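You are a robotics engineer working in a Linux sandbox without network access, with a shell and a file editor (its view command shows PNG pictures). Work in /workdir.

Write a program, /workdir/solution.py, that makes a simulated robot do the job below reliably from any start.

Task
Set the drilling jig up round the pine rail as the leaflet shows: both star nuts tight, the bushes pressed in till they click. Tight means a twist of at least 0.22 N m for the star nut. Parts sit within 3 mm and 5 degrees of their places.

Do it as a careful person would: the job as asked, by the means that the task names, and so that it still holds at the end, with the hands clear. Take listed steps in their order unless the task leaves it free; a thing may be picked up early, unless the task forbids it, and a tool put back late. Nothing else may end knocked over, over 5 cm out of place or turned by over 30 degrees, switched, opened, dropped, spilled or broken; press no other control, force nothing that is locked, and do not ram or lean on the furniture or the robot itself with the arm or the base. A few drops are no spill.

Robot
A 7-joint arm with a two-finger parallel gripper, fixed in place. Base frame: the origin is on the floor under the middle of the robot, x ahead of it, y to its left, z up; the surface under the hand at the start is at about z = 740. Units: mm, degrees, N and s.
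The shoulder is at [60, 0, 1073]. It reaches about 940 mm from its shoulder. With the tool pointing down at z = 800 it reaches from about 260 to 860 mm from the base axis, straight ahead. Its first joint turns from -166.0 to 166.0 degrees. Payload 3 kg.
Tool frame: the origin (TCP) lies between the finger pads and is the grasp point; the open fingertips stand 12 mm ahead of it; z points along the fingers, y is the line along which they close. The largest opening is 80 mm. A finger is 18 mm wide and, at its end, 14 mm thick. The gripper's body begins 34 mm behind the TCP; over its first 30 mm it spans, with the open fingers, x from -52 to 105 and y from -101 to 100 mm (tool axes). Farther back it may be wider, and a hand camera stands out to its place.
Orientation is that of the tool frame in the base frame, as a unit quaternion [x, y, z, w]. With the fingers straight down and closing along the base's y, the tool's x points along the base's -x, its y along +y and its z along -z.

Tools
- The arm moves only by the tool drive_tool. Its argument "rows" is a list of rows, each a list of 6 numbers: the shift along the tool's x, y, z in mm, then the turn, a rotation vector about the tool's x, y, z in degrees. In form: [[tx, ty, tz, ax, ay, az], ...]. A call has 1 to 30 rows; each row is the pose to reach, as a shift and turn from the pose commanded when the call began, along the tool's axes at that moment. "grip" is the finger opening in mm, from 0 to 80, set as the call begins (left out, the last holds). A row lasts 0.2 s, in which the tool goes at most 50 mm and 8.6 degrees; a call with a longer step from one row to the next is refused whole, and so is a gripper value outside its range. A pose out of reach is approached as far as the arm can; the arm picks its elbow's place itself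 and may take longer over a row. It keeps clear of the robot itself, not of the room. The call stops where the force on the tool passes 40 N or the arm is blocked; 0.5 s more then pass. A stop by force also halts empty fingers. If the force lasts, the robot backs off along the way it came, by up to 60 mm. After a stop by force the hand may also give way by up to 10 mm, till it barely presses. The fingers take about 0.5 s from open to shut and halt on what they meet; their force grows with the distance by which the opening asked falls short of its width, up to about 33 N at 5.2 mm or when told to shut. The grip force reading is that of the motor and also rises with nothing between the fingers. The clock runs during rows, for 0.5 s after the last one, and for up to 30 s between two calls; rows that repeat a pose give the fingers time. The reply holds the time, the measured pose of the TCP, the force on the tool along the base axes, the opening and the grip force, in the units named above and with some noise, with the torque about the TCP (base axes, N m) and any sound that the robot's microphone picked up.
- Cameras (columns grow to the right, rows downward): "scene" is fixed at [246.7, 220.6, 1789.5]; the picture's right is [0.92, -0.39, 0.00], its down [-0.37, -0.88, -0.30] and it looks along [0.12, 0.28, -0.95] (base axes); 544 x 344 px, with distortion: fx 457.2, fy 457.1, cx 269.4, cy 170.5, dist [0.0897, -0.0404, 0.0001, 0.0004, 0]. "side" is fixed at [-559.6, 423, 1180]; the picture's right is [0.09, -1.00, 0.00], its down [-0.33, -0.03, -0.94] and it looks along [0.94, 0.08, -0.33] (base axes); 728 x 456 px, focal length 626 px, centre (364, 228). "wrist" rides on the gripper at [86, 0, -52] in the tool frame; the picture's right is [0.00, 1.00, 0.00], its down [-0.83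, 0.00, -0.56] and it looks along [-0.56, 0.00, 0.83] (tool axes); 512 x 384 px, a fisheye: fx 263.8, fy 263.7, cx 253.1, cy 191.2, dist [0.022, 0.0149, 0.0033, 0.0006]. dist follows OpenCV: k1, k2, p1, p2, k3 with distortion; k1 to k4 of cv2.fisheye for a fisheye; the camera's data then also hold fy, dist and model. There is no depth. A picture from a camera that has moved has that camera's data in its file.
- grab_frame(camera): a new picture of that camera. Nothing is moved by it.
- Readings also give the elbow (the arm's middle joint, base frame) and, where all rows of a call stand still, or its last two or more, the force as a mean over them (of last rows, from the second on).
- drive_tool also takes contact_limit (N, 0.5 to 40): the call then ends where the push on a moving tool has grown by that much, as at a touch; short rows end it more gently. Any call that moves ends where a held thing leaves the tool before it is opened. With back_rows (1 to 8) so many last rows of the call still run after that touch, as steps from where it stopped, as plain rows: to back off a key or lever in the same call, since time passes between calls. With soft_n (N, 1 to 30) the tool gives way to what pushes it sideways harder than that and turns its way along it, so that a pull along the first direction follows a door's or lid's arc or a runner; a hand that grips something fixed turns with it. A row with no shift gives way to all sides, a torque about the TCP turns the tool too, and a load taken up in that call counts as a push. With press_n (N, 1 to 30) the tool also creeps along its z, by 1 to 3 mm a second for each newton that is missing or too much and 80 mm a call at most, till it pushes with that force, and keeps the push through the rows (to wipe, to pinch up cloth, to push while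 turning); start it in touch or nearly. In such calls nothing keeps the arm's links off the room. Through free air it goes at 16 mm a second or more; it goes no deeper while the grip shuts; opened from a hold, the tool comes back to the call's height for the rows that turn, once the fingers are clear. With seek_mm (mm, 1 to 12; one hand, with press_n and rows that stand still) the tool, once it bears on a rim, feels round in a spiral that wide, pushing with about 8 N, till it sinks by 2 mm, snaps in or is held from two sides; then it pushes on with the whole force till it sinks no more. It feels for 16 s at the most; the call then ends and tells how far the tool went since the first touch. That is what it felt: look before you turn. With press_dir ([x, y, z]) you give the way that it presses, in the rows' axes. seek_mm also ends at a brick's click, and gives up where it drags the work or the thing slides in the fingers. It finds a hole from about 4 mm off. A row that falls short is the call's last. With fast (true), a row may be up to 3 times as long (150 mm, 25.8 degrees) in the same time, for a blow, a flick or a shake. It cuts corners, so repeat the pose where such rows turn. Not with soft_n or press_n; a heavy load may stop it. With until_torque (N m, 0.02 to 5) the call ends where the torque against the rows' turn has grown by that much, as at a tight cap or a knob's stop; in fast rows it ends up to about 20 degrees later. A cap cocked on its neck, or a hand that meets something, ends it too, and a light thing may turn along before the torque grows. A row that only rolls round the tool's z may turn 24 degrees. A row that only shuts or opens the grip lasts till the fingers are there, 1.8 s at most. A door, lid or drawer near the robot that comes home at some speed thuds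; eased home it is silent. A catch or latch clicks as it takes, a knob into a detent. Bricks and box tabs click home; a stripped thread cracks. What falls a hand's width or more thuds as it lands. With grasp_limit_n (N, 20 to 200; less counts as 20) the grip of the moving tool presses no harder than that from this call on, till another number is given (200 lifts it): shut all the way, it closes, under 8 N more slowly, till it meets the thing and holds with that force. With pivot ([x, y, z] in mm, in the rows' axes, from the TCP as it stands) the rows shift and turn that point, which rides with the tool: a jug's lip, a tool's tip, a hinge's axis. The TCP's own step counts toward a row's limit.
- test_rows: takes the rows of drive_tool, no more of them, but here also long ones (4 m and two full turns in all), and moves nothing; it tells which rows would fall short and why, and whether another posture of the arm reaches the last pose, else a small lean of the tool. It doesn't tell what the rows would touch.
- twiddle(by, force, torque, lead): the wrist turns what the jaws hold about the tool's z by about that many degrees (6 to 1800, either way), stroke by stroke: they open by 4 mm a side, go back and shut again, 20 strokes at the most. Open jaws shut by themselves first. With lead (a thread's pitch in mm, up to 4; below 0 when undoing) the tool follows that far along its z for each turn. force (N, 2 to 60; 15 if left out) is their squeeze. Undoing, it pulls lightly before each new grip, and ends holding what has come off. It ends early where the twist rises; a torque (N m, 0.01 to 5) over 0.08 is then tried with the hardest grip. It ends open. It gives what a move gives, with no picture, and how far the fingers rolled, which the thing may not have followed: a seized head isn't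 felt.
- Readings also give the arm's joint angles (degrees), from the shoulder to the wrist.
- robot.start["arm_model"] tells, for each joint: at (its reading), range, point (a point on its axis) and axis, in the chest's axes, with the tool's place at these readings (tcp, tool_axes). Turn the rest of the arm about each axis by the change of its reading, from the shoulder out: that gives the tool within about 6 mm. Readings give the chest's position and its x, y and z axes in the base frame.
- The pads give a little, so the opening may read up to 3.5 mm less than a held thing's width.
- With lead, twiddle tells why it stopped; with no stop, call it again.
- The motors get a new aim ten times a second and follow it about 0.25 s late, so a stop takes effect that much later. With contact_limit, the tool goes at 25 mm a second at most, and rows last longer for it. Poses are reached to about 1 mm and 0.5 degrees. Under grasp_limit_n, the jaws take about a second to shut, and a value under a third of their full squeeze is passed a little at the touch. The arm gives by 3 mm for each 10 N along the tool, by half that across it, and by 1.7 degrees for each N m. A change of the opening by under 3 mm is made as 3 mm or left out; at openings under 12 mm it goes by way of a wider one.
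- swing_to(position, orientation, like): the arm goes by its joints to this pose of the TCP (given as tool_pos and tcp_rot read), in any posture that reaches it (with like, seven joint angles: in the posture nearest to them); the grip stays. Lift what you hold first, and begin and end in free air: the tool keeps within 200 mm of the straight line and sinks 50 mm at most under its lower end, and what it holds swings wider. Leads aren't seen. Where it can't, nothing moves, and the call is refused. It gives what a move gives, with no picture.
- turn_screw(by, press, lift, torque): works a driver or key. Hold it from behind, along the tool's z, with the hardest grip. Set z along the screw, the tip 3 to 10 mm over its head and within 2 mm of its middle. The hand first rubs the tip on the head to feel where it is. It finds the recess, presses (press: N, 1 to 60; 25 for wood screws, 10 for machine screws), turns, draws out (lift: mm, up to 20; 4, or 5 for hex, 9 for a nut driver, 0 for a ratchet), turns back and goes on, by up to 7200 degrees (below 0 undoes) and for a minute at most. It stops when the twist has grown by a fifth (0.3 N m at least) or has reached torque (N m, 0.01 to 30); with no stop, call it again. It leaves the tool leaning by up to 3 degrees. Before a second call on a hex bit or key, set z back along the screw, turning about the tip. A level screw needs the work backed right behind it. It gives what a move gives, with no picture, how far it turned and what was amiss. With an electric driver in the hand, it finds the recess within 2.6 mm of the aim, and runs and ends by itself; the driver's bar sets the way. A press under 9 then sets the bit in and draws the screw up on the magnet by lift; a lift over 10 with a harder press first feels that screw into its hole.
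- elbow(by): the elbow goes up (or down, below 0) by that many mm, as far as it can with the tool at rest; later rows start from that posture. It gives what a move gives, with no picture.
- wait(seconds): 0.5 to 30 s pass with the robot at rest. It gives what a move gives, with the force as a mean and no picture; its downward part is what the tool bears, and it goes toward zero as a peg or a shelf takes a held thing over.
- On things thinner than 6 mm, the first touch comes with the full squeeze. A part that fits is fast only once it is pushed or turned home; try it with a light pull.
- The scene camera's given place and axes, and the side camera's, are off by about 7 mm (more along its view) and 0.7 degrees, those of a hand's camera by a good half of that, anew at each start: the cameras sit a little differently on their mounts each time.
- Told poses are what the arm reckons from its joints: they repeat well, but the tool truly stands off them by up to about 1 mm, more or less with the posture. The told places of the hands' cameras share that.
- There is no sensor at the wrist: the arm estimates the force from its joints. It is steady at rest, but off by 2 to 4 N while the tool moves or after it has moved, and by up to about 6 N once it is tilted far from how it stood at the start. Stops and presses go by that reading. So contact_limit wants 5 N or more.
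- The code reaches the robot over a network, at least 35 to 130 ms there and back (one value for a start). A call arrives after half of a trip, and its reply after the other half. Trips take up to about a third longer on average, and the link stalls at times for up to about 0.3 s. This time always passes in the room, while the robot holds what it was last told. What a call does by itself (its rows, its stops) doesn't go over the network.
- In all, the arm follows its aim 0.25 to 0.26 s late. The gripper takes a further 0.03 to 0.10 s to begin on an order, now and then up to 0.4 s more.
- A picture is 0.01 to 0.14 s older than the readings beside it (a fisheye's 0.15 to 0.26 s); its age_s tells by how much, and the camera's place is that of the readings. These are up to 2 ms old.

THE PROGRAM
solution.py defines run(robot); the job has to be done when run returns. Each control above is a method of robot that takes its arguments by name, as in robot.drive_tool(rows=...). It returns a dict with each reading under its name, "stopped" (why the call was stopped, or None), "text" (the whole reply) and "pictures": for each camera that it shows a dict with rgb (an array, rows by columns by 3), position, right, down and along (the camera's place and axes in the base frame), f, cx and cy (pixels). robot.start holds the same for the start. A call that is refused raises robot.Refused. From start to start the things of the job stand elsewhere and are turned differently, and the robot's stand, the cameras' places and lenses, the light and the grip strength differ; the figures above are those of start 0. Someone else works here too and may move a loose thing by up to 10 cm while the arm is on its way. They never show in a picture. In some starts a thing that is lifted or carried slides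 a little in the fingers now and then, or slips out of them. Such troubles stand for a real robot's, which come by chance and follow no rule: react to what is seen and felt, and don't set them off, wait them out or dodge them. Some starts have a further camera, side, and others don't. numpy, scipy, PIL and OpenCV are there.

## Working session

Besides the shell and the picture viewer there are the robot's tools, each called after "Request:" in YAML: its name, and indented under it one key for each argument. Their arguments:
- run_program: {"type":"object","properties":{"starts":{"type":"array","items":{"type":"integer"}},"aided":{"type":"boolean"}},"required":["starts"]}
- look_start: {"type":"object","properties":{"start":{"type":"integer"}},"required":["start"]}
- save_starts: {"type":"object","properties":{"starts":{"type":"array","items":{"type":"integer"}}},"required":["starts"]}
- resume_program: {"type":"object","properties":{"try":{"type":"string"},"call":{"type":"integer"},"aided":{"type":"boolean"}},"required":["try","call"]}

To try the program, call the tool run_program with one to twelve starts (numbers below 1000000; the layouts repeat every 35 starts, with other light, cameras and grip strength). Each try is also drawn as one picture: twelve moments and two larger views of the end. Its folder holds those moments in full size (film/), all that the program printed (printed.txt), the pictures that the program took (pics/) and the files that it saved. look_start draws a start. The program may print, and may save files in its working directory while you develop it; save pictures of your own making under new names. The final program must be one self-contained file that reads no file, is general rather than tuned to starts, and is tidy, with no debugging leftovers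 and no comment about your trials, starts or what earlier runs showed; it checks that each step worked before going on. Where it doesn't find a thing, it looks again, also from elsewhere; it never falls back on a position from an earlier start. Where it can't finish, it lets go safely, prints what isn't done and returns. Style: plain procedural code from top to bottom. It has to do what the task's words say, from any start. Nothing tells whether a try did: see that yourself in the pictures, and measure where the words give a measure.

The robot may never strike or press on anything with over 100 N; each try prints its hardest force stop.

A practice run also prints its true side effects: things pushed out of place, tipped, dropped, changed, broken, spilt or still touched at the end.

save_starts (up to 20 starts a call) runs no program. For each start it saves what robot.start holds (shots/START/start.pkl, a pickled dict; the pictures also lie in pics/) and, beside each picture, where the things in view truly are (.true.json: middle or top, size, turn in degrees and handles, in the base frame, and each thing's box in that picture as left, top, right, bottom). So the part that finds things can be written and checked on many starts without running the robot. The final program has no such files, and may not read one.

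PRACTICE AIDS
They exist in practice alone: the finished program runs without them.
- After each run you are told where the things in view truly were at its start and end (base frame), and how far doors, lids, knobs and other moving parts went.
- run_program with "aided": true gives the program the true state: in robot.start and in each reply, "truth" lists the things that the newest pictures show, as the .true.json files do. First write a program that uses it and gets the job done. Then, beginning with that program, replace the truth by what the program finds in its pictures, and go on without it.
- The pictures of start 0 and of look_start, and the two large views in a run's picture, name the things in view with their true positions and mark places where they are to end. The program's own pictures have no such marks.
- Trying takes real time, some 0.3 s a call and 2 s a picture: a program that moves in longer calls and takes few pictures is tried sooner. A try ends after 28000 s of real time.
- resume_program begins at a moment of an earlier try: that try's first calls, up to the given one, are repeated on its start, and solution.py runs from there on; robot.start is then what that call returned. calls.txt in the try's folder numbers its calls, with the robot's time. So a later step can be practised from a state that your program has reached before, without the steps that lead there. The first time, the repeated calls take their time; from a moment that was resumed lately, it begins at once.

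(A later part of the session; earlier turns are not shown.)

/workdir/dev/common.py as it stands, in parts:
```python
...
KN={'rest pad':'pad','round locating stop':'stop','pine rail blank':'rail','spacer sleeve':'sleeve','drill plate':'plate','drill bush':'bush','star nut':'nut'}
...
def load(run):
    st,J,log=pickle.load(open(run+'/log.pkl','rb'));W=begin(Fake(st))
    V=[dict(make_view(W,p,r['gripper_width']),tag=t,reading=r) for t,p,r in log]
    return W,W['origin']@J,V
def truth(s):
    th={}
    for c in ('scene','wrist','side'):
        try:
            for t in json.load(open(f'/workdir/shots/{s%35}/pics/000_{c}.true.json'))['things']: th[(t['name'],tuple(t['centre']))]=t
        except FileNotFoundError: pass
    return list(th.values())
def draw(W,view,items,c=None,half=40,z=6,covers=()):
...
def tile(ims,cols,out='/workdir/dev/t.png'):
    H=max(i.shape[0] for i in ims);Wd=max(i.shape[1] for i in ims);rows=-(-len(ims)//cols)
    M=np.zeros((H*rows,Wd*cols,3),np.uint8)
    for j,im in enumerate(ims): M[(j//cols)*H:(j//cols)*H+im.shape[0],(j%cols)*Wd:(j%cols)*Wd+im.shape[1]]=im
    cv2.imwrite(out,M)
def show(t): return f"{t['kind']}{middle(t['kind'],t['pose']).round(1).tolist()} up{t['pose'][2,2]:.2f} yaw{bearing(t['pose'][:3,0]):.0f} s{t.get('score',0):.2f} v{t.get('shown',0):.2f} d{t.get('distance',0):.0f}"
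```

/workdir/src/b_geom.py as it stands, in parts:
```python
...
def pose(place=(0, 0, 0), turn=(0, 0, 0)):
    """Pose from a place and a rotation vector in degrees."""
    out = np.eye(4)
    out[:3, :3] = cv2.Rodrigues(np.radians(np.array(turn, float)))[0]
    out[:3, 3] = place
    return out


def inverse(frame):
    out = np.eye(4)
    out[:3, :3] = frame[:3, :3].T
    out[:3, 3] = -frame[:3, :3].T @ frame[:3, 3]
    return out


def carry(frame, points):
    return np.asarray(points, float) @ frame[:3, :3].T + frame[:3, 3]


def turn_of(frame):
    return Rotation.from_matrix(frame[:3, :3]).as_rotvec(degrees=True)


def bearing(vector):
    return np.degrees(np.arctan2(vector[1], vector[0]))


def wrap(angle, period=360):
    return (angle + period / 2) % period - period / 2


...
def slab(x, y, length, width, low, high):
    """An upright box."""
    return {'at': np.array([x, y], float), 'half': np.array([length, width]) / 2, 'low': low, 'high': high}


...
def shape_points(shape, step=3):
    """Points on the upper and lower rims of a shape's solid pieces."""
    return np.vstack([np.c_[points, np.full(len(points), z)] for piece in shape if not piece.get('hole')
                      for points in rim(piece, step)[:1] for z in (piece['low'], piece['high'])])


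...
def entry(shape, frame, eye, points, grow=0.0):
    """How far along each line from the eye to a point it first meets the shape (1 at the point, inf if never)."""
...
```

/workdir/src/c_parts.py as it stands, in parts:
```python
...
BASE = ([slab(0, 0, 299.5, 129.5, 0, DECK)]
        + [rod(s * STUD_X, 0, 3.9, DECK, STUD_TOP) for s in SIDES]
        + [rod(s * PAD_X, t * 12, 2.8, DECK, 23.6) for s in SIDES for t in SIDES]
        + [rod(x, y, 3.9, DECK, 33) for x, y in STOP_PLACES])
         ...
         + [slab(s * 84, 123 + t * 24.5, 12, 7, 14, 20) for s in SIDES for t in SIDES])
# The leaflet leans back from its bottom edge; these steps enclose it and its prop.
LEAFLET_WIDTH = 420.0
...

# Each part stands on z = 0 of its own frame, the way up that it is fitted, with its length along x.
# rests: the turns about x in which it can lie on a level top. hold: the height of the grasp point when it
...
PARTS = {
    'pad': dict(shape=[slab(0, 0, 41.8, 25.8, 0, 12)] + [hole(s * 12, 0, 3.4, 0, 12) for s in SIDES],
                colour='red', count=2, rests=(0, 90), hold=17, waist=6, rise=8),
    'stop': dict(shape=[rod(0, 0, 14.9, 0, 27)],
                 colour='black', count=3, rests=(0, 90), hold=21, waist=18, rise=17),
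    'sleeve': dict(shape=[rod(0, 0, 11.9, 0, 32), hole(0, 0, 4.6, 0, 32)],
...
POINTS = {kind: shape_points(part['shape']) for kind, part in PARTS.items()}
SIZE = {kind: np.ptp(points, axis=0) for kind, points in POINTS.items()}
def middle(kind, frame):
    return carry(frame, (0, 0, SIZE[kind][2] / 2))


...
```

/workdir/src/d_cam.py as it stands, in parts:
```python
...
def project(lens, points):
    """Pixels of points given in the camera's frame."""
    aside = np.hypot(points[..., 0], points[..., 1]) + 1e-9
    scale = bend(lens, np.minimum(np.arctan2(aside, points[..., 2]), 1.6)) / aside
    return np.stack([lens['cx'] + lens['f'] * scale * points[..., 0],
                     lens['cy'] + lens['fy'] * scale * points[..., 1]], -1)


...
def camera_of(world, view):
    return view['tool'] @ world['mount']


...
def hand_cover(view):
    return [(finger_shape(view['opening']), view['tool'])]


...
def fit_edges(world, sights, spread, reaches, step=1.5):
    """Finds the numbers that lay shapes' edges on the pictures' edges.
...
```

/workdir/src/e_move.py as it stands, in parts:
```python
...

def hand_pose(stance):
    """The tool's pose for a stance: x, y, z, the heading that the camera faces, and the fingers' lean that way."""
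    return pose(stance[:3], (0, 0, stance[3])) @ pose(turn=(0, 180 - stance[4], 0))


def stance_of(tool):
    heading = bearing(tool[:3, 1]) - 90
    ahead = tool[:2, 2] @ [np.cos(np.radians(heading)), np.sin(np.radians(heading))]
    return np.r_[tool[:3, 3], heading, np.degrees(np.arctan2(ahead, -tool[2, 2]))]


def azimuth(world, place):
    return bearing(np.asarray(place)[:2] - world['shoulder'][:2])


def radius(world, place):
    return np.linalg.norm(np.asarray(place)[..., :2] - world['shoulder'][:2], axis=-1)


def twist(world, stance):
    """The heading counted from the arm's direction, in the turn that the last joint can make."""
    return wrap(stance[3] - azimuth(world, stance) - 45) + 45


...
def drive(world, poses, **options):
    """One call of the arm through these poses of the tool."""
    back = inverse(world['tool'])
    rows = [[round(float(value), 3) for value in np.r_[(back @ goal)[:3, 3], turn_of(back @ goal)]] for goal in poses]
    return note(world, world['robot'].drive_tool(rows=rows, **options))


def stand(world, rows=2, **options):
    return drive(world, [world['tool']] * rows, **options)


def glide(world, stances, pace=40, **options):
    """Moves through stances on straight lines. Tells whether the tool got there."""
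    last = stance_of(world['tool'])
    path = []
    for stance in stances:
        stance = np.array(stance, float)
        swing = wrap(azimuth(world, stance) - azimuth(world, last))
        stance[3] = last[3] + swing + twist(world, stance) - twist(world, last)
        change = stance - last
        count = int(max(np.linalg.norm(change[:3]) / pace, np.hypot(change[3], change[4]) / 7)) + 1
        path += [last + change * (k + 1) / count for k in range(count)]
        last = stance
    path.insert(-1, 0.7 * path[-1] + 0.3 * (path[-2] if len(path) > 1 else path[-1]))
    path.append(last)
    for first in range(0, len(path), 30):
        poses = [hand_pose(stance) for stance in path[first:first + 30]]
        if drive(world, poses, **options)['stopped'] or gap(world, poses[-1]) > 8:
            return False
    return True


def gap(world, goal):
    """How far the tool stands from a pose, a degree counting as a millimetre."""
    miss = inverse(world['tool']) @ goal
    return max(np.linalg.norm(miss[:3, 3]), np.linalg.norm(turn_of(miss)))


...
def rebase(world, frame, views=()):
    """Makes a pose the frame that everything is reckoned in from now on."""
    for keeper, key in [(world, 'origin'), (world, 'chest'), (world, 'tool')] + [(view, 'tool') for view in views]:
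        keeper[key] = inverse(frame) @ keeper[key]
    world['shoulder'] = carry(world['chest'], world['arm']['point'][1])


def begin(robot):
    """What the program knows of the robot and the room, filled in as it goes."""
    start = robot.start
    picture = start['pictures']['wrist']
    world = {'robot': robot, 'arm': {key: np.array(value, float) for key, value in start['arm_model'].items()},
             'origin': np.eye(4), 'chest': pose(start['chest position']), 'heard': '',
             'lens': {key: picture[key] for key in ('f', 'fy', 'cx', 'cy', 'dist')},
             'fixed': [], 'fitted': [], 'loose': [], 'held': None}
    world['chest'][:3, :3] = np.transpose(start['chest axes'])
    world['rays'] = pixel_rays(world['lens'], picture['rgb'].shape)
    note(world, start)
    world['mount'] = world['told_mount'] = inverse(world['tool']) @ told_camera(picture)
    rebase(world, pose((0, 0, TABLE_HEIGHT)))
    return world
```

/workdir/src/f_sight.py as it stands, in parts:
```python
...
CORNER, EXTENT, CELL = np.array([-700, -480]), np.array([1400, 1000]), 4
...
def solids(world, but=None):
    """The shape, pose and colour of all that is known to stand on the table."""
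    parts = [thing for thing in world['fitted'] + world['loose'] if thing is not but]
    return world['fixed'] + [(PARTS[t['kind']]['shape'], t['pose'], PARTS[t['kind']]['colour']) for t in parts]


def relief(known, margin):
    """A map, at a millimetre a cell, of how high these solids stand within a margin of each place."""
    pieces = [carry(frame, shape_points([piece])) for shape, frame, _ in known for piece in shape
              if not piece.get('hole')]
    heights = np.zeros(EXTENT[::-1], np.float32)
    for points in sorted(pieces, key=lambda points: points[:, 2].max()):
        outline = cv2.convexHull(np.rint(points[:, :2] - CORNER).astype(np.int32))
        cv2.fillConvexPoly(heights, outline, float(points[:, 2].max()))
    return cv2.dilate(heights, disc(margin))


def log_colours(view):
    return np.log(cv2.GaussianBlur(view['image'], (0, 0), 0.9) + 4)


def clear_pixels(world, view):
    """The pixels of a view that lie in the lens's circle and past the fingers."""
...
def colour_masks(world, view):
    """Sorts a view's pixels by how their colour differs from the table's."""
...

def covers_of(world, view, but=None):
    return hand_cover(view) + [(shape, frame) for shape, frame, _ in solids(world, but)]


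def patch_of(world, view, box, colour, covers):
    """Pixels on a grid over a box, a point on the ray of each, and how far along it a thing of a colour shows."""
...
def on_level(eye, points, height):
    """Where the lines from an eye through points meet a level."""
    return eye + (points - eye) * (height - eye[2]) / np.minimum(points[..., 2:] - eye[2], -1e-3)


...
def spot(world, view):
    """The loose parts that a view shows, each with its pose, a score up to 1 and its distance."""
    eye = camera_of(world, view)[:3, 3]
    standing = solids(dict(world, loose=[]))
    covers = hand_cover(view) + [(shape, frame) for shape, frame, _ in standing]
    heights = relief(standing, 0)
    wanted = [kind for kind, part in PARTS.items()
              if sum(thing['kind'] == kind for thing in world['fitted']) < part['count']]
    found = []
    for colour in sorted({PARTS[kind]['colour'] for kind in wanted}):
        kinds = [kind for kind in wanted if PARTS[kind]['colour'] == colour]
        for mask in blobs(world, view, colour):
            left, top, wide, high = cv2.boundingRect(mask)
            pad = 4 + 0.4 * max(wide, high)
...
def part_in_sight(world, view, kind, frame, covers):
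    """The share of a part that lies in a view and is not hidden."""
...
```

View /workdir/dev/t.png

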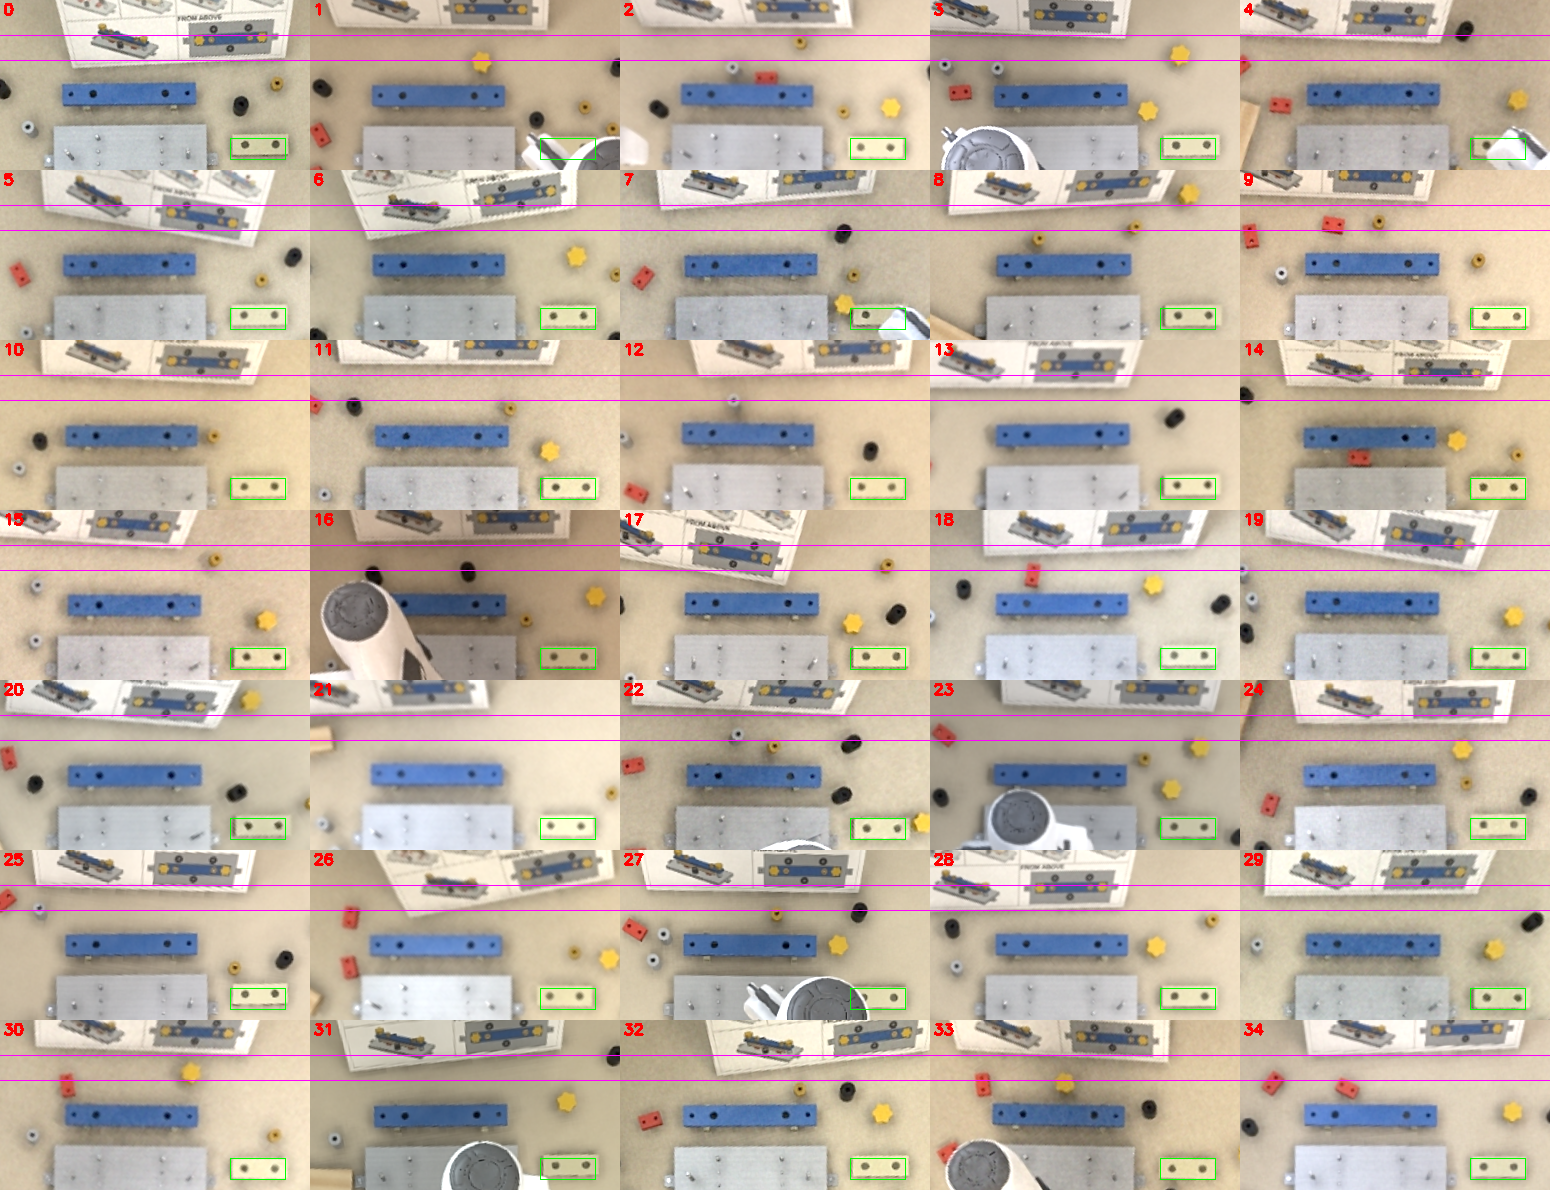

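```bash
cd /workdir; cat > dev/p4.py <<'E'
exec(open('dev/common.py').read())
ims=[]
for run in sorted(glob.glob('runs/008_*')):
    s=int(run.split('start')[1]);W,J,V=load(run)
    W['mount'],J=pickle.load(open(run+'/cal.pkl','rb'));J0=J;J=W['origin']@J;rebase(W,J,V)
    W['table'],fx=pickle.load(open(run+'/tab.pkl','rb'));F=fx[2][1]
    sheet=[slab(0,0.5,420,1,0,297)]
    pl=lambda n:F@pose((n[0],n[1],0),(0,0,n[2]))@pose(turn=(-27+n[3],0,0))
    t0=time.time()
    n,sh,c=fit_edges(W,[(v,sheet,pl,hand_cover(v)+[(BASE,np.eye(4))]) for v in V[:11]],[15,8,3,2],[12,8,5,3,2,2],5)
    G=pl(n);print(s,n.round(1),round(sh,2),c,G[:3,3].round(1),round(time.time()-t0,1),carry(J0@G,(0,0,148.5)).round())
    for k in (2,4): ims.append(cv2.resize(draw(W,V[k],[(sheet,G)],z=1)[150:],None,fx=1,fy=1))
    ims.append(draw(W,V[9],[(sheet,G)],z=1)[150:])
tile(ims,3)
E
python3 dev/p4.py
```

```text
0 [ 4.3  6.3 -0.7  2.4] 0.76 584 [ 97.5 194.5   0. ] 0.1 [620. 636. 875.]
16 [ 3.4 11.7  0.7 -0.1] 0.7 503 [ 47.4 267.7   0. ] 0.1 [748. 690. 872.]
24 [-2.5  2.8 -0.6  1.5] 0.93 516 [ 65.5 234.8   0. ] 0.1 [880. -62. 874.]
26 [8.8 1.1 1.1 1.3] 0.8 622 [147.4 227.2   0. ] 0.1 [ 490. -745.  874.]
32 [-1.9  4.4 -0.3 -1. ] 0.62 571 [121.8 232.4   0. ] 0.1 [ 884. -260.  871.]
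4 [-4.1  5.   0.3 -1.8] 0.8 457 [-77.3 245.2   0. ] 0.1 [543. 797. 870.]
```

View /workdir/dev/t.png

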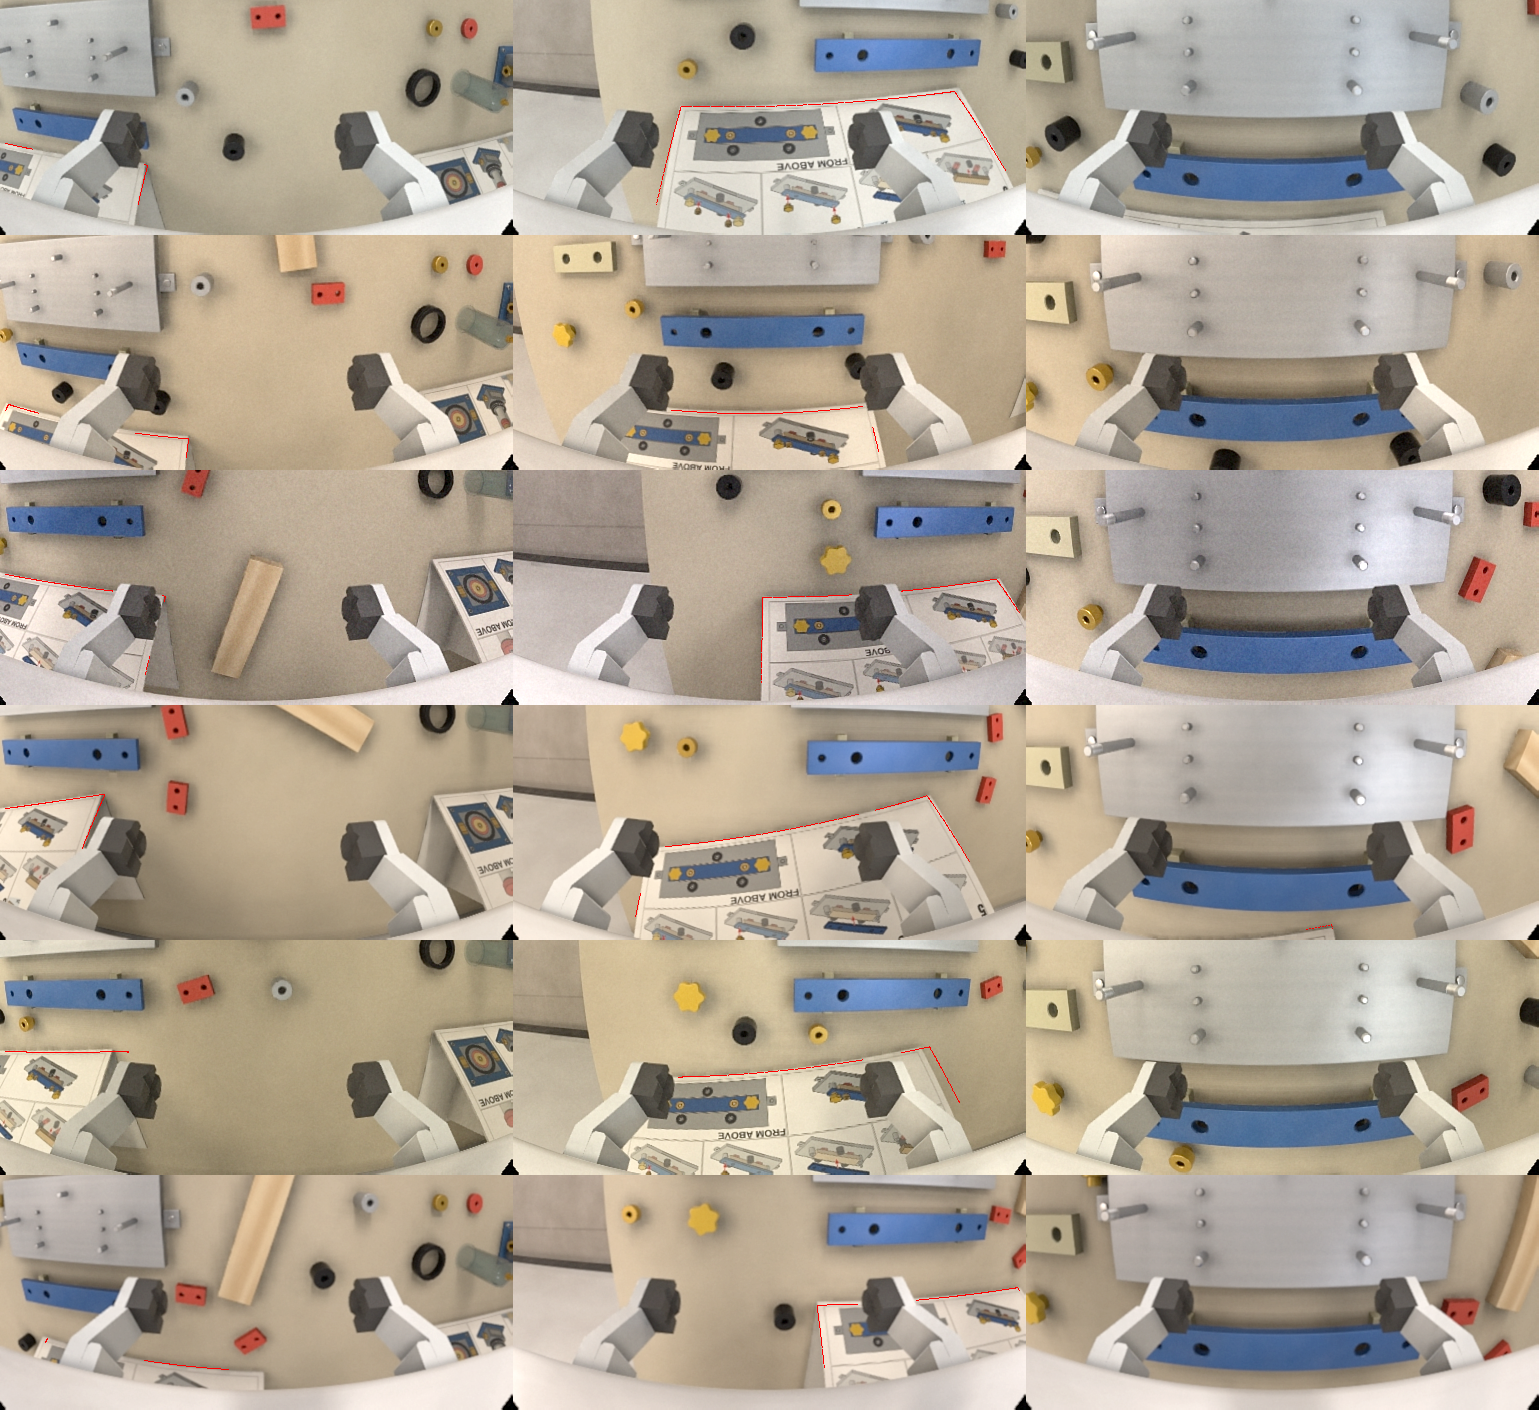

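```bash
cd /workdir; cat > dev/p4.py <<'E'
exec(open('dev/common.py').read())
ims=[]
for run in sorted(glob.glob('runs/008_*')):
    s=int(run.split('start')[1]);W,J,V=load(run)
    W['mount'],J=pickle.load(open(run+'/cal.pkl','rb'));J0=J;J=W['origin']@J;rebase(W,J,V)
    W['table'],fx=pickle.load(open(run+'/tab.pkl','rb'));F=fx[2][1]
    sheet=[slab(0,0.5,420,1,0,297)]
    P=[]
    for v in V[:11]:
        ch=log_colours(v)-W['table'];cool=0.89*(ch[...,2]-ch[...,1])-0.45*(ch[...,0]-ch[...,1])
        P.append(dict(v,image=np.dstack([np.clip(cool,-0.01,0.08)*600]*3).astype(np.float32),grain=3))
    for VV in (P,V[:11]):
      res=[]
      for dx in (-24,0,24):
        pl=lambda n:F@pose((n[0]+dx,n[1],0),(0,0,n[2]))@pose(turn=(-26.5,0,0))
        n,sh,c=fit_edges(W,[(v,sheet,pl,hand_cover(v)+[(BASE,np.eye(4))]) for v in VV],[15,8,3],[12,8,5,3,2,2],5)
        res.append((sh,pl(n)));print(pl(n)[:2,3].round(1),turn_of(pl(n))[2].round(1),round(sh,2),end=' | ')
      print(s)
      if VV is P: G=max(res,key=lambda r:r[0])[1]
    ims.append(draw(W,V[3],[(sheet,G)],z=1)[150:]);ims.append(draw(W,V[4],[(sheet,G)],z=1)[150:])
    ims.append(draw(W,P[4],[],z=1)[150:])
tile(ims,3)
E
python3 dev/p4.py
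```

```text
[ 71.8 191.6] 1.4 0.52 | [ 96.5 192.2] 1.5 0.64 | [ 96.5 192.2] 1.5 0.64 | 0
[ 68.1 193.9] 1.2 0.72 | [ 97.4 194.5] 1.2 0.76 | [105.5 195.2] 1.4 0.76 | 0
[ 41.6 261.7] 1.2 0.75 | [ 42.  261.8] 1.2 0.73 | [ 42.6 261.7] 1.2 0.75 | 16
[ 30.6 268.5] 1.8 0.73 | [ 47.4 267.8] 0.6 0.71 | [ 47.5 268.1] 0.3 0.83 | 16
[ 57.1 234.1] -0.7 0.67 | [ 66. 234.] -0.7 0.8 | [ 66. 234.] -0.7 0.81 | 24
[ 38.3 235.1] -0.6 0.84 | [ 65.6 234.8] -0.6 0.92 | [ 72.8 234.7] -0.5 0.9 | 24
[111.  220.9] 10.4 0.43 | [146.7 226.6] 10.8 0.67 | [146.7 226.5] 10.9 0.68 | 26
[119.2 223.6] 10.2 0.67 | [147.5 227.1] 11.0 0.8 | [154.6 230.3] 10.2 0.74 | 26
[106.7 228.2] 6.2 0.51 | [142.7 232.2] 6.2 0.68 | [142.7 232.2] 6.2 0.68 | 32
[105.6 230.8] 5.5 0.61 | [121.3 233.1] 5.4 0.67 | [143.3 233.2] 6.1 0.85 | 32
[-97.1 243.4] -2.3 0.83 | [-71.  242.3] -2.3 0.86 | [-57.6 241.8] -2.3 0.84 | 4
[-102.4  245.9] -1.8 0.77 | [-76.8 245.2] -1.7 0.79 | [-43.8 244.1] -1.7 0.75 | 4
```

View /workdir/dev/t.png

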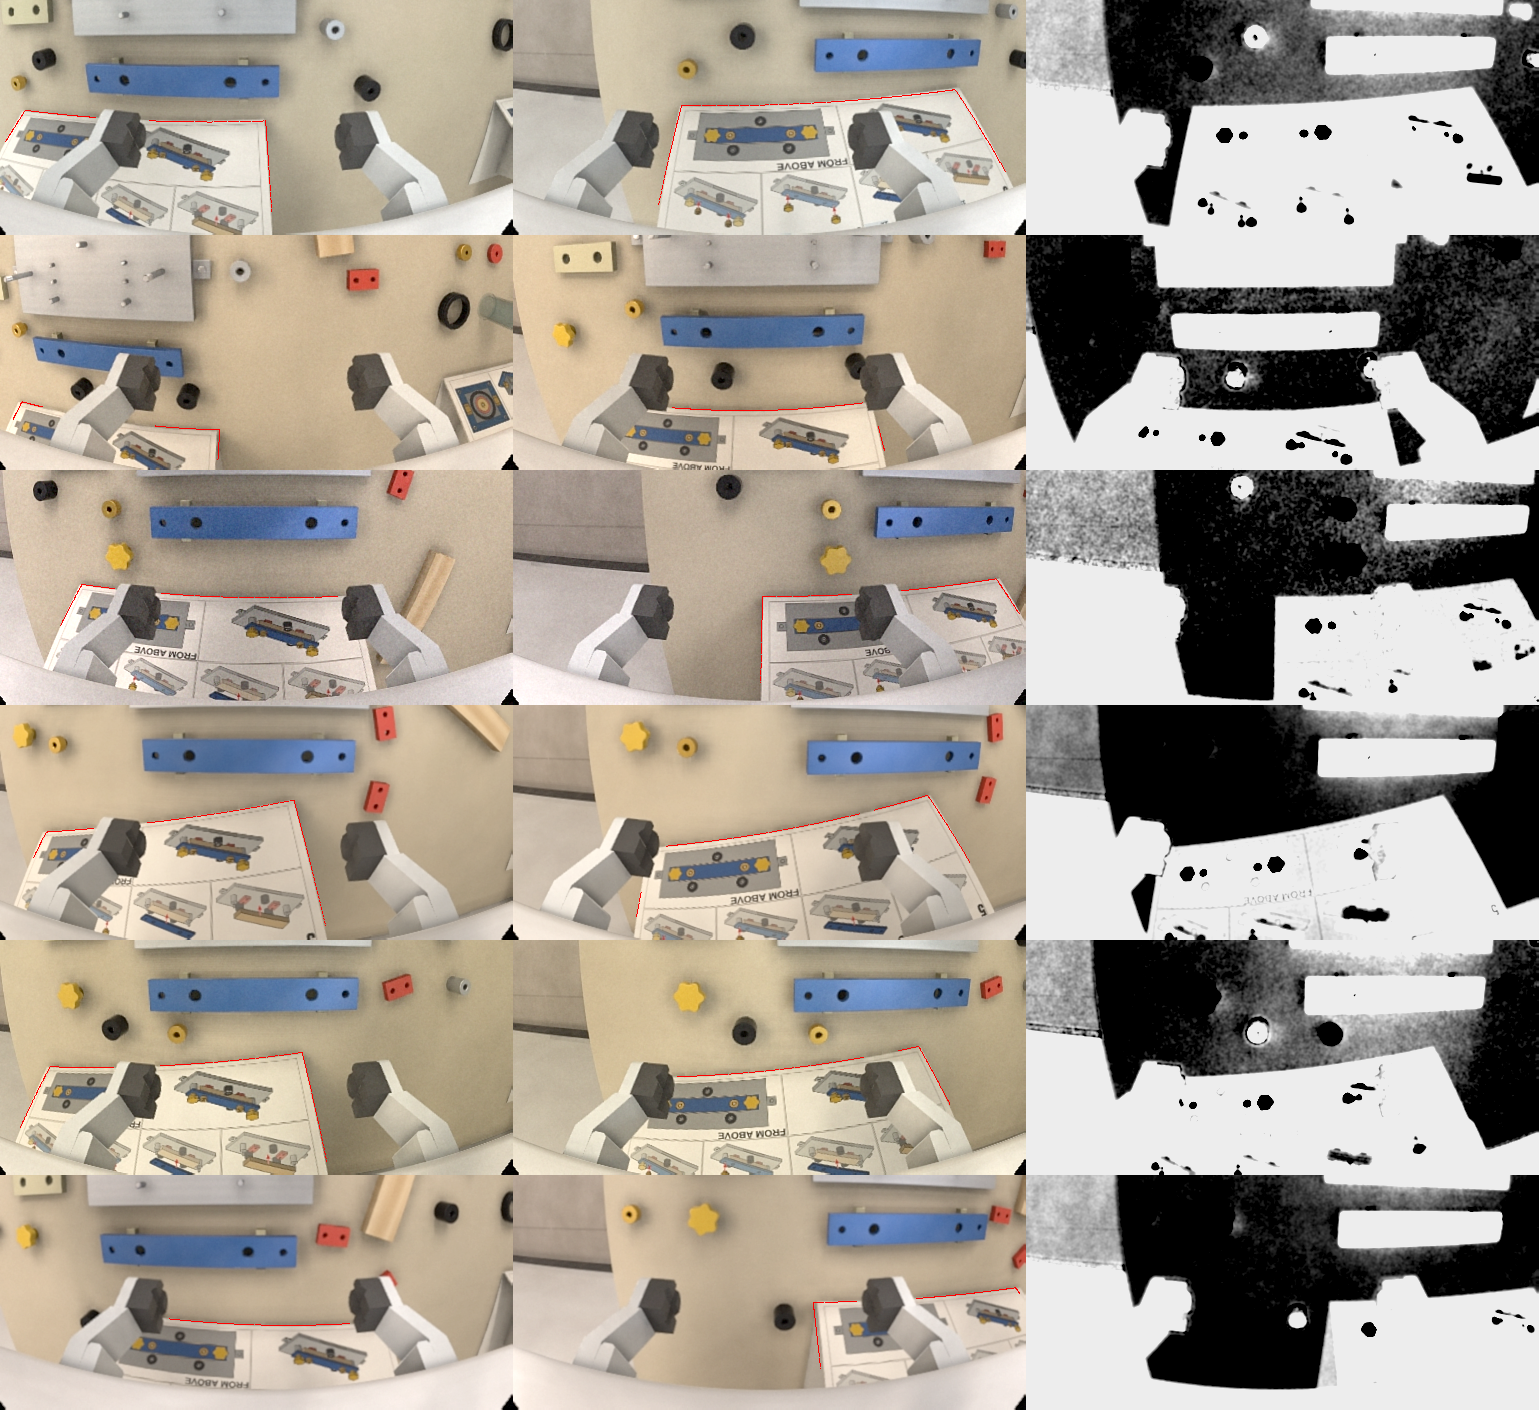

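```bash
cd /workdir; python3 - <<'E'
c=open('src/c_parts.py').read()
i=c.index('# The leaflet leans');j=c.index('# Each part stands')
c=c[:i]+'''# The leaflet is a tent card. Its frame lies in its bottom edge and leans back with its face.
LEAFLET_WIDTH, LEAFLET_LEAN = 420.0, 26.5
LEAFLET_FACE = [slab(0, 0.5, LEAFLET_WIDTH, 1, 0, 297)]
LEAFLET = [slab(0, 75, LEAFLET_WIDTH + 12, 150, 0, 300)]

'''+c[j:]
open('src/c_parts.py','w').write(c)

f=open('src/f_sight.py').read()
i=f.index('def relief(');j=f.index('def log_colours')
f=f[:i]+'''def relief(known):
    """A map, at a millimetre a cell, of how high these solids stand."""
    heights = np.zeros(EXTENT[::-1], np.float32)
    for shape, frame, _ in known:
        for piece in shape:
            if piece.get('hole'):
                continue
            piece = dict(piece, radius=piece['radius'] + piece['lobes']) if 'lobes' in piece else piece
            points = carry(frame, shape_points([piece]))[:, :2] - CORNER
            low, high = np.clip([points.min(0) - 3, points.max(0) + 4], 0, EXTENT).astype(int)
            x, y = np.meshgrid(np.arange(low[0], high[0]), np.arange(low[1], high[1]))
            eye = np.r_[(low + high) / 2 + CORNER, 1e6]
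            tops = 1e6 * (1 - entry([piece], frame, eye, np.dstack([x + CORNER[0], y + CORNER[1], 0 * x])))
            heights[y, x] = np.maximum(heights[y, x], tops)
    return heights


'''+f[j:]
f=f.replace("heights = relief(standing, 0)","heights = relief(standing)")
f=f.replace('''def covers_of(world, view, but=None):
    return hand_cover(view) + [(shape, frame) for shape, frame, _ in solids(world, but)]
''','''def covers_of(view, known):
    return hand_cover(view) + [(shape, frame) for shape, frame, _ in known]
''').replace("covers = hand_cover(view) + [(shape, frame) for shape, frame, _ in standing]","covers = covers_of(view, standing)")
f+='''
def colour_share(world, view, kind, frame, known):
    """How much of a part at this pose shows the part's colour, or None where little of it is in sight."""
    camera = camera_of(world, view)
    if part_in_sight(world, view, kind, frame, covers_of(view, known)) < 0.5:
        return None
    corners = project(world['lens'], carry(inverse(camera) @ frame, POINTS[kind]))
    box = np.array([corners.min(0), corners.max(0) + 1])
    pixels, points, sight = patch_of(world, view, box, None, known)
    shown = entry(PARTS[kind]['shape'], frame, camera[:3, 3], points) < sight
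    return colour_masks(world, view)[PARTS[kind]['colour']][pixels][shown].mean() if shown.sum() > 10 else None


def take_in(world, view):
    """Brings the list of loose parts up to date with a view. Returns the parts that the view shows."""
    seen = []
    for new in spot(world, view):
        same = [thing for thing in world['loose'] if PARTS[thing['kind']]['colour'] == PARTS[new['kind']]['colour']
                and np.linalg.norm(middle(thing['kind'], thing['pose']) - middle(new['kind'], new['pose']))
                < 0.75 * SIZE[new['kind']][1] + 0.25 * SIZE[new['kind']][0]]
        if same and all(merit(thing) > merit(new) + 0.03 and thing['round'] == world['round'] for thing in same):
            continue
        new['round'] = world['round']
        world['loose'] = [thing for thing in world['loose'] if not any(thing is old for old in same)] + [new]
        seen.append(new)
    for thing in list(world['loose']):
        if not any(thing is new for new in seen):
            share = colour_share(world, view, thing['kind'], thing['pose'], solids(world, thing))
            if share is not None and share < 0.3:
                forget(world, thing)
    return seen


def merit(thing):
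    """How far a sighting can be trusted."""
    return thing['score'] + 0.2 * thing['shown'] - thing['distance'] / 2000


def forget(world, thing):
    world['loose'] = [other for other in world['loose'] if other is not thing]

'''
open('src/f_sight.py','w').write(f)

e=open('src/e_move.py').read()
i=e.index('def hand_pose(');j=e.index('def azimuth(')
e=e[:i]+'''def hand_pose(stance):
    """The tool's pose for a stance: x, y, z, the camera's heading, the fingers' lean that way, and their roll."""
    return pose(stance[:3], (0, 0, stance[3])) @ pose(turn=(stance[5], 0, 0)) @ pose(turn=(0, 180 - stance[4], 0))


def stance_of(tool):
    heading, roll = bearing(tool[:3, 1]) - 90, np.degrees(np.arcsin(np.clip(tool[2, 1], -1, 1)))
    along = (pose(turn=(-roll, 0, 0)) @ pose(turn=(0, 0, -heading)) @ tool)[:3, 2]
    return np.r_[tool[:3, 3], heading, np.degrees(np.arctan2(along[0], -along[2])), roll]


def raised(stance, rise):
    return stance + np.array([0, 0, rise, 0, 0, 0])


def here(world):
    return stance_of(world['tool'])


'''+e[j:]
i=e.index('def glide(');j=e.index('def gap(')
e=e[:i]+'''def leg(world, start, end, pace):
    """The stances on a straight line to an end, a row apart."""
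    change = end - start
    change[3] = wrap(azimuth(world, end) - azimuth(world, start)) + twist(world, end) - twist(world, start)
    count = int(max(np.linalg.norm(change[:3]) / pace, np.abs(change[3:]).sum() / 7)) + 1
    return [start + change * (k + 1) / count for k in range(count)]


def glide(world, stances, pace=35, **options):
    """Moves through stances on straight lines, easing into each. Tells whether the tool got there."""
    path = [here(world)]
    for stance in stances:
        path += leg(world, path[-1], stance, pace)
        path.insert(-1, 0.7 * path[-1] + 0.3 * path[-2])
    path = path[1:] + path[-1:]
    for first in range(0, len(path), 30):
        poses = [hand_pose(stance) for stance in path[first:first + 30]]
        if drive(world, poses, **options)['stopped'] or gap(world, poses[-1]) > 20:
            return False
    return gap(world, poses[-1]) < 4


def settle(world, stance):
    """Takes out what the joints' friction has left of the way to a stance."""
    for _ in range(3):
        miss = inverse(world['tool']) @ hand_pose(stance)
        if not 0.3 < gap(world, hand_pose(stance)) < 4:
            return
        drive(world, [world['tool'] @ pose(0.7 * miss[:3, 3], 0.7 * turn_of(miss))] * 2)


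'''+e[j:]
e=e.replace("'fixed': [], 'fitted': [], 'loose': [], 'held': None}","'fixed': [], 'fitted': [], 'loose': [], 'held': None, 'round': 0}")
open('src/e_move.py','w').write(e)
E
cat > dev/p5.py <<'E'
exec(open('dev/common.py').read())
for run in sorted(glob.glob('runs/008_*')):
    s=int(run.split('start')[1]);W,J,V=load(run)
    W['mount'],J=pickle.load(open(run+'/cal.pkl','rb'));J0=J;J=W['origin']@J;rebase(W,J,V)
    W['table'],fx=pickle.load(open(run+'/tab.pkl','rb'));F=fx[2][1]@pose(turn=(-26.5,0,0))
    W['fixed']=fx[:2]+[(LEAFLET,F,'print')]
    t0=time.time()
    for v in V[1:]: take_in(W,v)
    T=[(KN[t['name']],carry(inverse(J0),t['centre']),t) for t in truth(s) if t['name'] in KN]
    print(s,round(time.time()-t0,1))
    out=[]
    for k,c,t in T:
        m=[x for x in W['loose'] if x['kind']==k and np.linalg.norm(middle(k,x['pose'])-c)<15]
        if not m: print('   MISSING',k,c.round())
        else:
            x=m[0];x['ok']=1;out.append(f"{k}:{np.linalg.norm(middle(k,x['pose'])-c):.1f}/{x['score']:.2f}"+('' if x['pose'][2,2]>.9 else 'LYING'))
    print('  ',*out)
    for x in W['loose']:
        if 'ok' not in x: print('   EXTRA',show(x))
E
python3 dev/p5.py
```

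```text
0 5.2
   pad:2.1/0.99 pad:1.1/0.99 stop:1.1/0.93 stop:1.2/0.96 stop:3.6/0.98 rail:1.6/0.98 sleeve:3.1/0.94 sleeve:1.2/0.96 plate:2.9/1.01 bush:1.3/0.90 bush:0.8/0.89 nut:1.0/0.96 nut:1.2/0.93
   EXTRA stop[-535.7, 52.9, 14.8] up0.00 yaw-118 s0.69 v1.00 d453
   EXTRA stop[-572.9, -349.9, 14.8] up0.00 yaw159 s0.60 v1.00 d479
   EXTRA pad[-621.0, -23.8, 6.0] up1.00 yaw-123 s0.66 v1.00 d478
   EXTRA bush[-543.6, -26.6, 11.8] up0.00 yaw126 s0.80 v1.00 d417
   EXTRA stop[99.0, -351.5, 14.8] up0.00 yaw-45 s0.88 v0.56 d408
   EXTRA stop[631.9, -393.5, 14.8] up0.00 yaw-66 s0.87 v0.56 d540
   EXTRA sleeve[453.4, 155.7, 11.9] up0.00 yaw-77 s0.67 v1.00 d477
   EXTRA stop[40.7, -333.9, 14.8] up0.00 yaw-90 s0.61 v0.57 d367
   EXTRA sleeve[441.6, -445.4, 16.0] up1.00 yaw-0 s0.70 v0.83 d728
   EXTRA sleeve[44.7, -390.5, 11.9] up0.00 yaw138 s0.81 v1.00 d520
16 6.1
   pad:2.1/0.98 pad:0.8/0.98 stop:0.7/0.99 stop:1.1/0.94 stop:2.1/0.99 rail:1.0/0.98 sleeve:1.9/0.95 sleeve:1.7/0.95 plate:1.3/1.01 bush:2.1/0.96 bush:1.2/0.99 nut:3.4/0.95 nut:1.4/0.96
   EXTRA stop[-535.9, 52.1, 14.8] up0.00 yaw-126 s0.67 v1.00 d456
   EXTRA pad[-621.4, -24.7, 6.0] up1.00 yaw-53 s0.69 v1.00 d494
   EXTRA bush[-538.3, -24.9, 11.8] up0.00 yaw166 s0.80 v1.00 d444
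   EXTRA stop[635.8, -395.2, 14.8] up0.00 yaw-79 s0.81 v0.79 d544
   EXTRA sleeve[450.9, 179.3, 16.0] up1.00 yaw-0 s0.58 v1.00 d492
   EXTRA stop[445.8, 23.8, 14.8] up0.00 yaw162 s0.67 v1.00 d580
   EXTRA rail[314.3, -397.8, 10.0] up1.00 yaw128 s0.58 v0.98 d604
24 5.3
   MISSING sleeve [-242.  -76.   16.]
   pad:1.2/0.97 pad:1.0/0.97 stop:1.1/0.96 stop:1.5/0.99 stop:1.8/0.98 rail:1.2/0.97 sleeve:3.6/0.94 plate:0.2/1.02 bush:0.7/0.90 bush:0.8/0.96 nut:1.4/0.97 nut:1.1/0.96
   EXTRA stop[-537.1, 51.5, 13.5] up1.00 yaw-0 s0.66 v1.00 d460
   EXTRA stop[-573.5, -355.7, 14.8] up0.00 yaw161 s0.55 v1.00 d482
   EXTRA pad[-620.6, -24.4, 6.0] up1.00 yaw-90 s0.69 v1.00 d486
   EXTRA bush[-543.1, -26.8, 11.8] up0.00 yaw103 s0.84 v1.00 d430
   EXTRA sleeve[446.6, 368.9, 11.9] up0.00 yaw178 s0.83 v1.00 d482
   EXTRA stop[643.8, -399.6, 14.8] up0.00 yaw-158 s0.82 v0.75 d548
   EXTRA sleeve[447.6, 158.5, 11.9] up0.00 yaw179 s0.83 v1.00 d481
   EXTRA stop[446.4, 37.6, 14.8] up0.00 yaw-162 s0.60 v0.82 d582
   EXTRA sleeve[-553.5, 322.5, 11.9] up0.00 yaw159 s0.72 v0.76 d727
   EXTRA sleeve[448.3, -458.8, 11.9] up0.00 yaw168 s0.83 v1.00 d745
26 5.3
   pad:0.9/0.97 pad:0.8/0.97 stop:1.1/0.93 stop:0.8/0.92 stop:1.3/0.97 rail:0.5/0.97 sleeve:3.1/0.93 sleeve:0.3/0.89 plate:0.6/1.01 bush:1.0/0.92 bush:0.9/0.90 nut:0.5/0.97 nut:0.8/0.98
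   EXTRA stop[-535.9, 52.5, 14.8] up0.00 yaw-123 s0.71 v1.00 d450
   EXTRA stop[-569.0, -355.3, 14.8] up0.00 yaw177 s0.56 v1.00 d473
   EXTRA pad[-620.7, -25.9, 6.0] up1.00 yaw-4 s0.66 v1.00 d479
   EXTRA bush[-542.7, -26.3, 11.8] up0.00 yaw109 s0.87 v1.00 d423
   EXTRA stop[627.1, -389.7, 14.8] up0.00 yaw-85 s0.88 v0.68 d537
   EXTRA sleeve[-13.0, 57.3, 27.9] up0.00 yaw-61 s0.67 v1.00 d456
   EXTRA sleeve[-139.8, -49.3, 27.9] up0.00 yaw-178 s0.76 v1.00 d342
   EXTRA sleeve[-423.4, -360.2, 11.9] up0.00 yaw174 s0.60 v0.65 d560
   EXTRA sleeve[-561.6, 322.9, 11.9] up0.00 yaw171 s0.78 v0.70 d726
32 6.1
   pad:1.7/0.99 pad:1.6/0.96 stop:1.6/0.96 stop:0.8/0.94 stop:1.1/1.00 rail:1.0/0.97 sleeve:0.2/0.90 sleeve:3.0/0.90 plate:0.8/1.02 bush:0.6/0.96 bush:0.8/0.89 nut:0.9/0.97 nut:0.8/0.94
   EXTRA stop[-533.5, 51.4, 14.8] up0.00 yaw-112 s0.59 v1.00 d456
   EXTRA pad[-620.6, -24.9, 6.0] up1.00 yaw-81 s0.68 v1.00 d485
   EXTRA bush[-543.7, -23.1, 11.8] up0.00 yaw61 s0.82 v1.00 d427
   EXTRA sleeve[-141.6, 33.0, 27.9] up0.00 yaw146 s0.56 v1.00 d334
   EXTRA sleeve[-138.4, -10.0, 27.9] up0.00 yaw175 s0.64 v1.00 d341
   EXTRA stop[636.8, -396.8, 14.8] up0.00 yaw-74 s0.78 v0.82 d544
   EXTRA sleeve[447.2, 178.3, 11.9] up0.00 yaw180 s0.72 v1.00 d493
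   EXTRA sleeve[677.0, -69.1, 11.9] up0.00 yaw11 s0.66 v0.91 d523
   EXTRA stop[445.8, 37.8, 14.8] up0.00 yaw-162 s0.58 v0.79 d577
   EXTRA sleeve[-135.9, -33.9, 27.9] up0.00 yaw161 s0.62 v1.00 d223
   EXTRA sleeve[441.4, 134.0, 11.9] up0.00 yaw171 s0.63 v0.78 d589
   EXTRA sleeve[-53.6, 78.3, 11.9] up0.00 yaw-89 s0.80 v0.98 d228
4 5.6
   pad:0.8/0.96 pad:1.1/0.94 stop:3.1/0.97 stop:0.9/0.96 stop:1.0/0.96 rail:0.8/0.99 sleeve:0.3/0.92 sleeve:2.2/0.94 plate:1.3/1.02 bush:1.8/0.90LYING bush:1.8/0.90 nut:1.7/0.97 nut:2.0/1.01
   EXTRA stop[-536.4, 51.9, 13.5] up1.00 yaw-0 s0.86 v0.85 d462
   EXTRA sleeve[-675.7, 202.1, 11.9] up0.00 yaw-69 s0.71 v1.00 d585
   EXTRA pad[-622.7, -24.2, 6.0] up1.00 yaw-31 s0.63 v1.00 d484
   EXTRA bush[-543.6, -27.3, 11.8] up0.00 yaw112 s0.79 v1.00 d427
   EXTRA stop[99.5, -351.4, 14.8] up0.00 yaw-44 s0.89 v0.56 d415
   EXTRA stop[640.9, -395.2, 14.8] up0.00 yaw-72 s0.87 v0.65 d548
   EXTRA sleeve[446.6, 133.7, 11.9] up0.00 yaw-178 s0.95 v0.74 d461
   EXTRA sleeve[488.8, 33.9, 11.9] up0.00 yaw-63 s0.57 v0.96 d429
   EXTRA stop[42.3, -334.0, 14.8] up0.00 yaw-90 s0.60 v0.54 d374
   EXTRA rail[335.2, -397.5, 10.0] up1.00 yaw135 s0.61 v0.88 d620
```

```bash
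cd /workdir; cat >> dev/common.py <<'E'
COL={'red':(0,0,255),'yellow':(0,220,255),'blue':(200,80,0),'black':(90,0,90),'wood':(40,110,190),'grey':(255,255,0),'table':(90,90,90)}
def maskpic(W,v):
    M=colour_masks(W,v);im=np.zeros(v['image'].shape,np.uint8)
    for k in COL: im[M[k]>0]=COL[k]
    return im
def load8(s):
    run=f'runs/008_start{s}';W,J,V=load(run)
    W['mount'],J0=pickle.load(open(run+'/cal.pkl','rb'));J=W['origin']@J0;rebase(W,J,V)
    W['table'],fx=pickle.load(open(run+'/tab.pkl','rb'));F=fx[2][1]@pose(turn=(-26.5,0,0))
    W['fixed']=fx[:2]+[(LEAFLET,F,'print')]
    return W,J0,V
E
cat > dev/p6.py <<'E'
exec(open('dev/common.py').read())
ims=[]
for s,ks in ((24,(1,2,6)),(26,(5,4,9)),(32,(1,3,11))):
    W,J,V=load8(s)
    for k in ks: ims.append(maskpic(W,V[k]))
tile(ims,3)
for s in (0,4,16,24,26,32):
    W,J,V=load8(s);v=V[5];ch=log_colours(v)-W['table'];red,blue,light=ch[...,0]-ch[...,1],ch[...,2]-ch[...,1],ch.max(2)
    C=camera_of(W,v);g=on_level(C[:3,3],carry(C,W['rays']),0);fl=clear_pixels(W,v)&((g[...,0]>470)|(g[...,1]<-340))&(g[...,1]<100)
    print(s,[np.percentile(a[fl],[10,50,90]).round(2).tolist() for a in (red.astype(float),blue.astype(float),light.astype(float))])
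E
python3 dev/p6.py
```

```text
0 [[-0.01, 0.0, 0.01], [0.07, 0.08, 0.09], [-0.23, -0.07, 0.02]]
4 [[-0.01, -0.0, 0.0], [0.06, 0.07, 0.09], [-0.19, -0.02, 0.06]]
16 [[-0.01, -0.0, 0.01], [0.06, 0.07, 0.09], [-0.2, -0.01, 0.07]]
24 [[-0.02, 0.01, 0.02], [0.05, 0.07, 0.1], [-0.67, -0.16, -0.06]]
26 [[-0.01, 0.01, 0.01], [0.05, 0.06, 0.08], [-0.41, -0.09, -0.01]]
32 [[-0.03, 0.0, 0.01], [0.05, 0.07, 0.1], [-1.11, -0.09, -0.01]]
```

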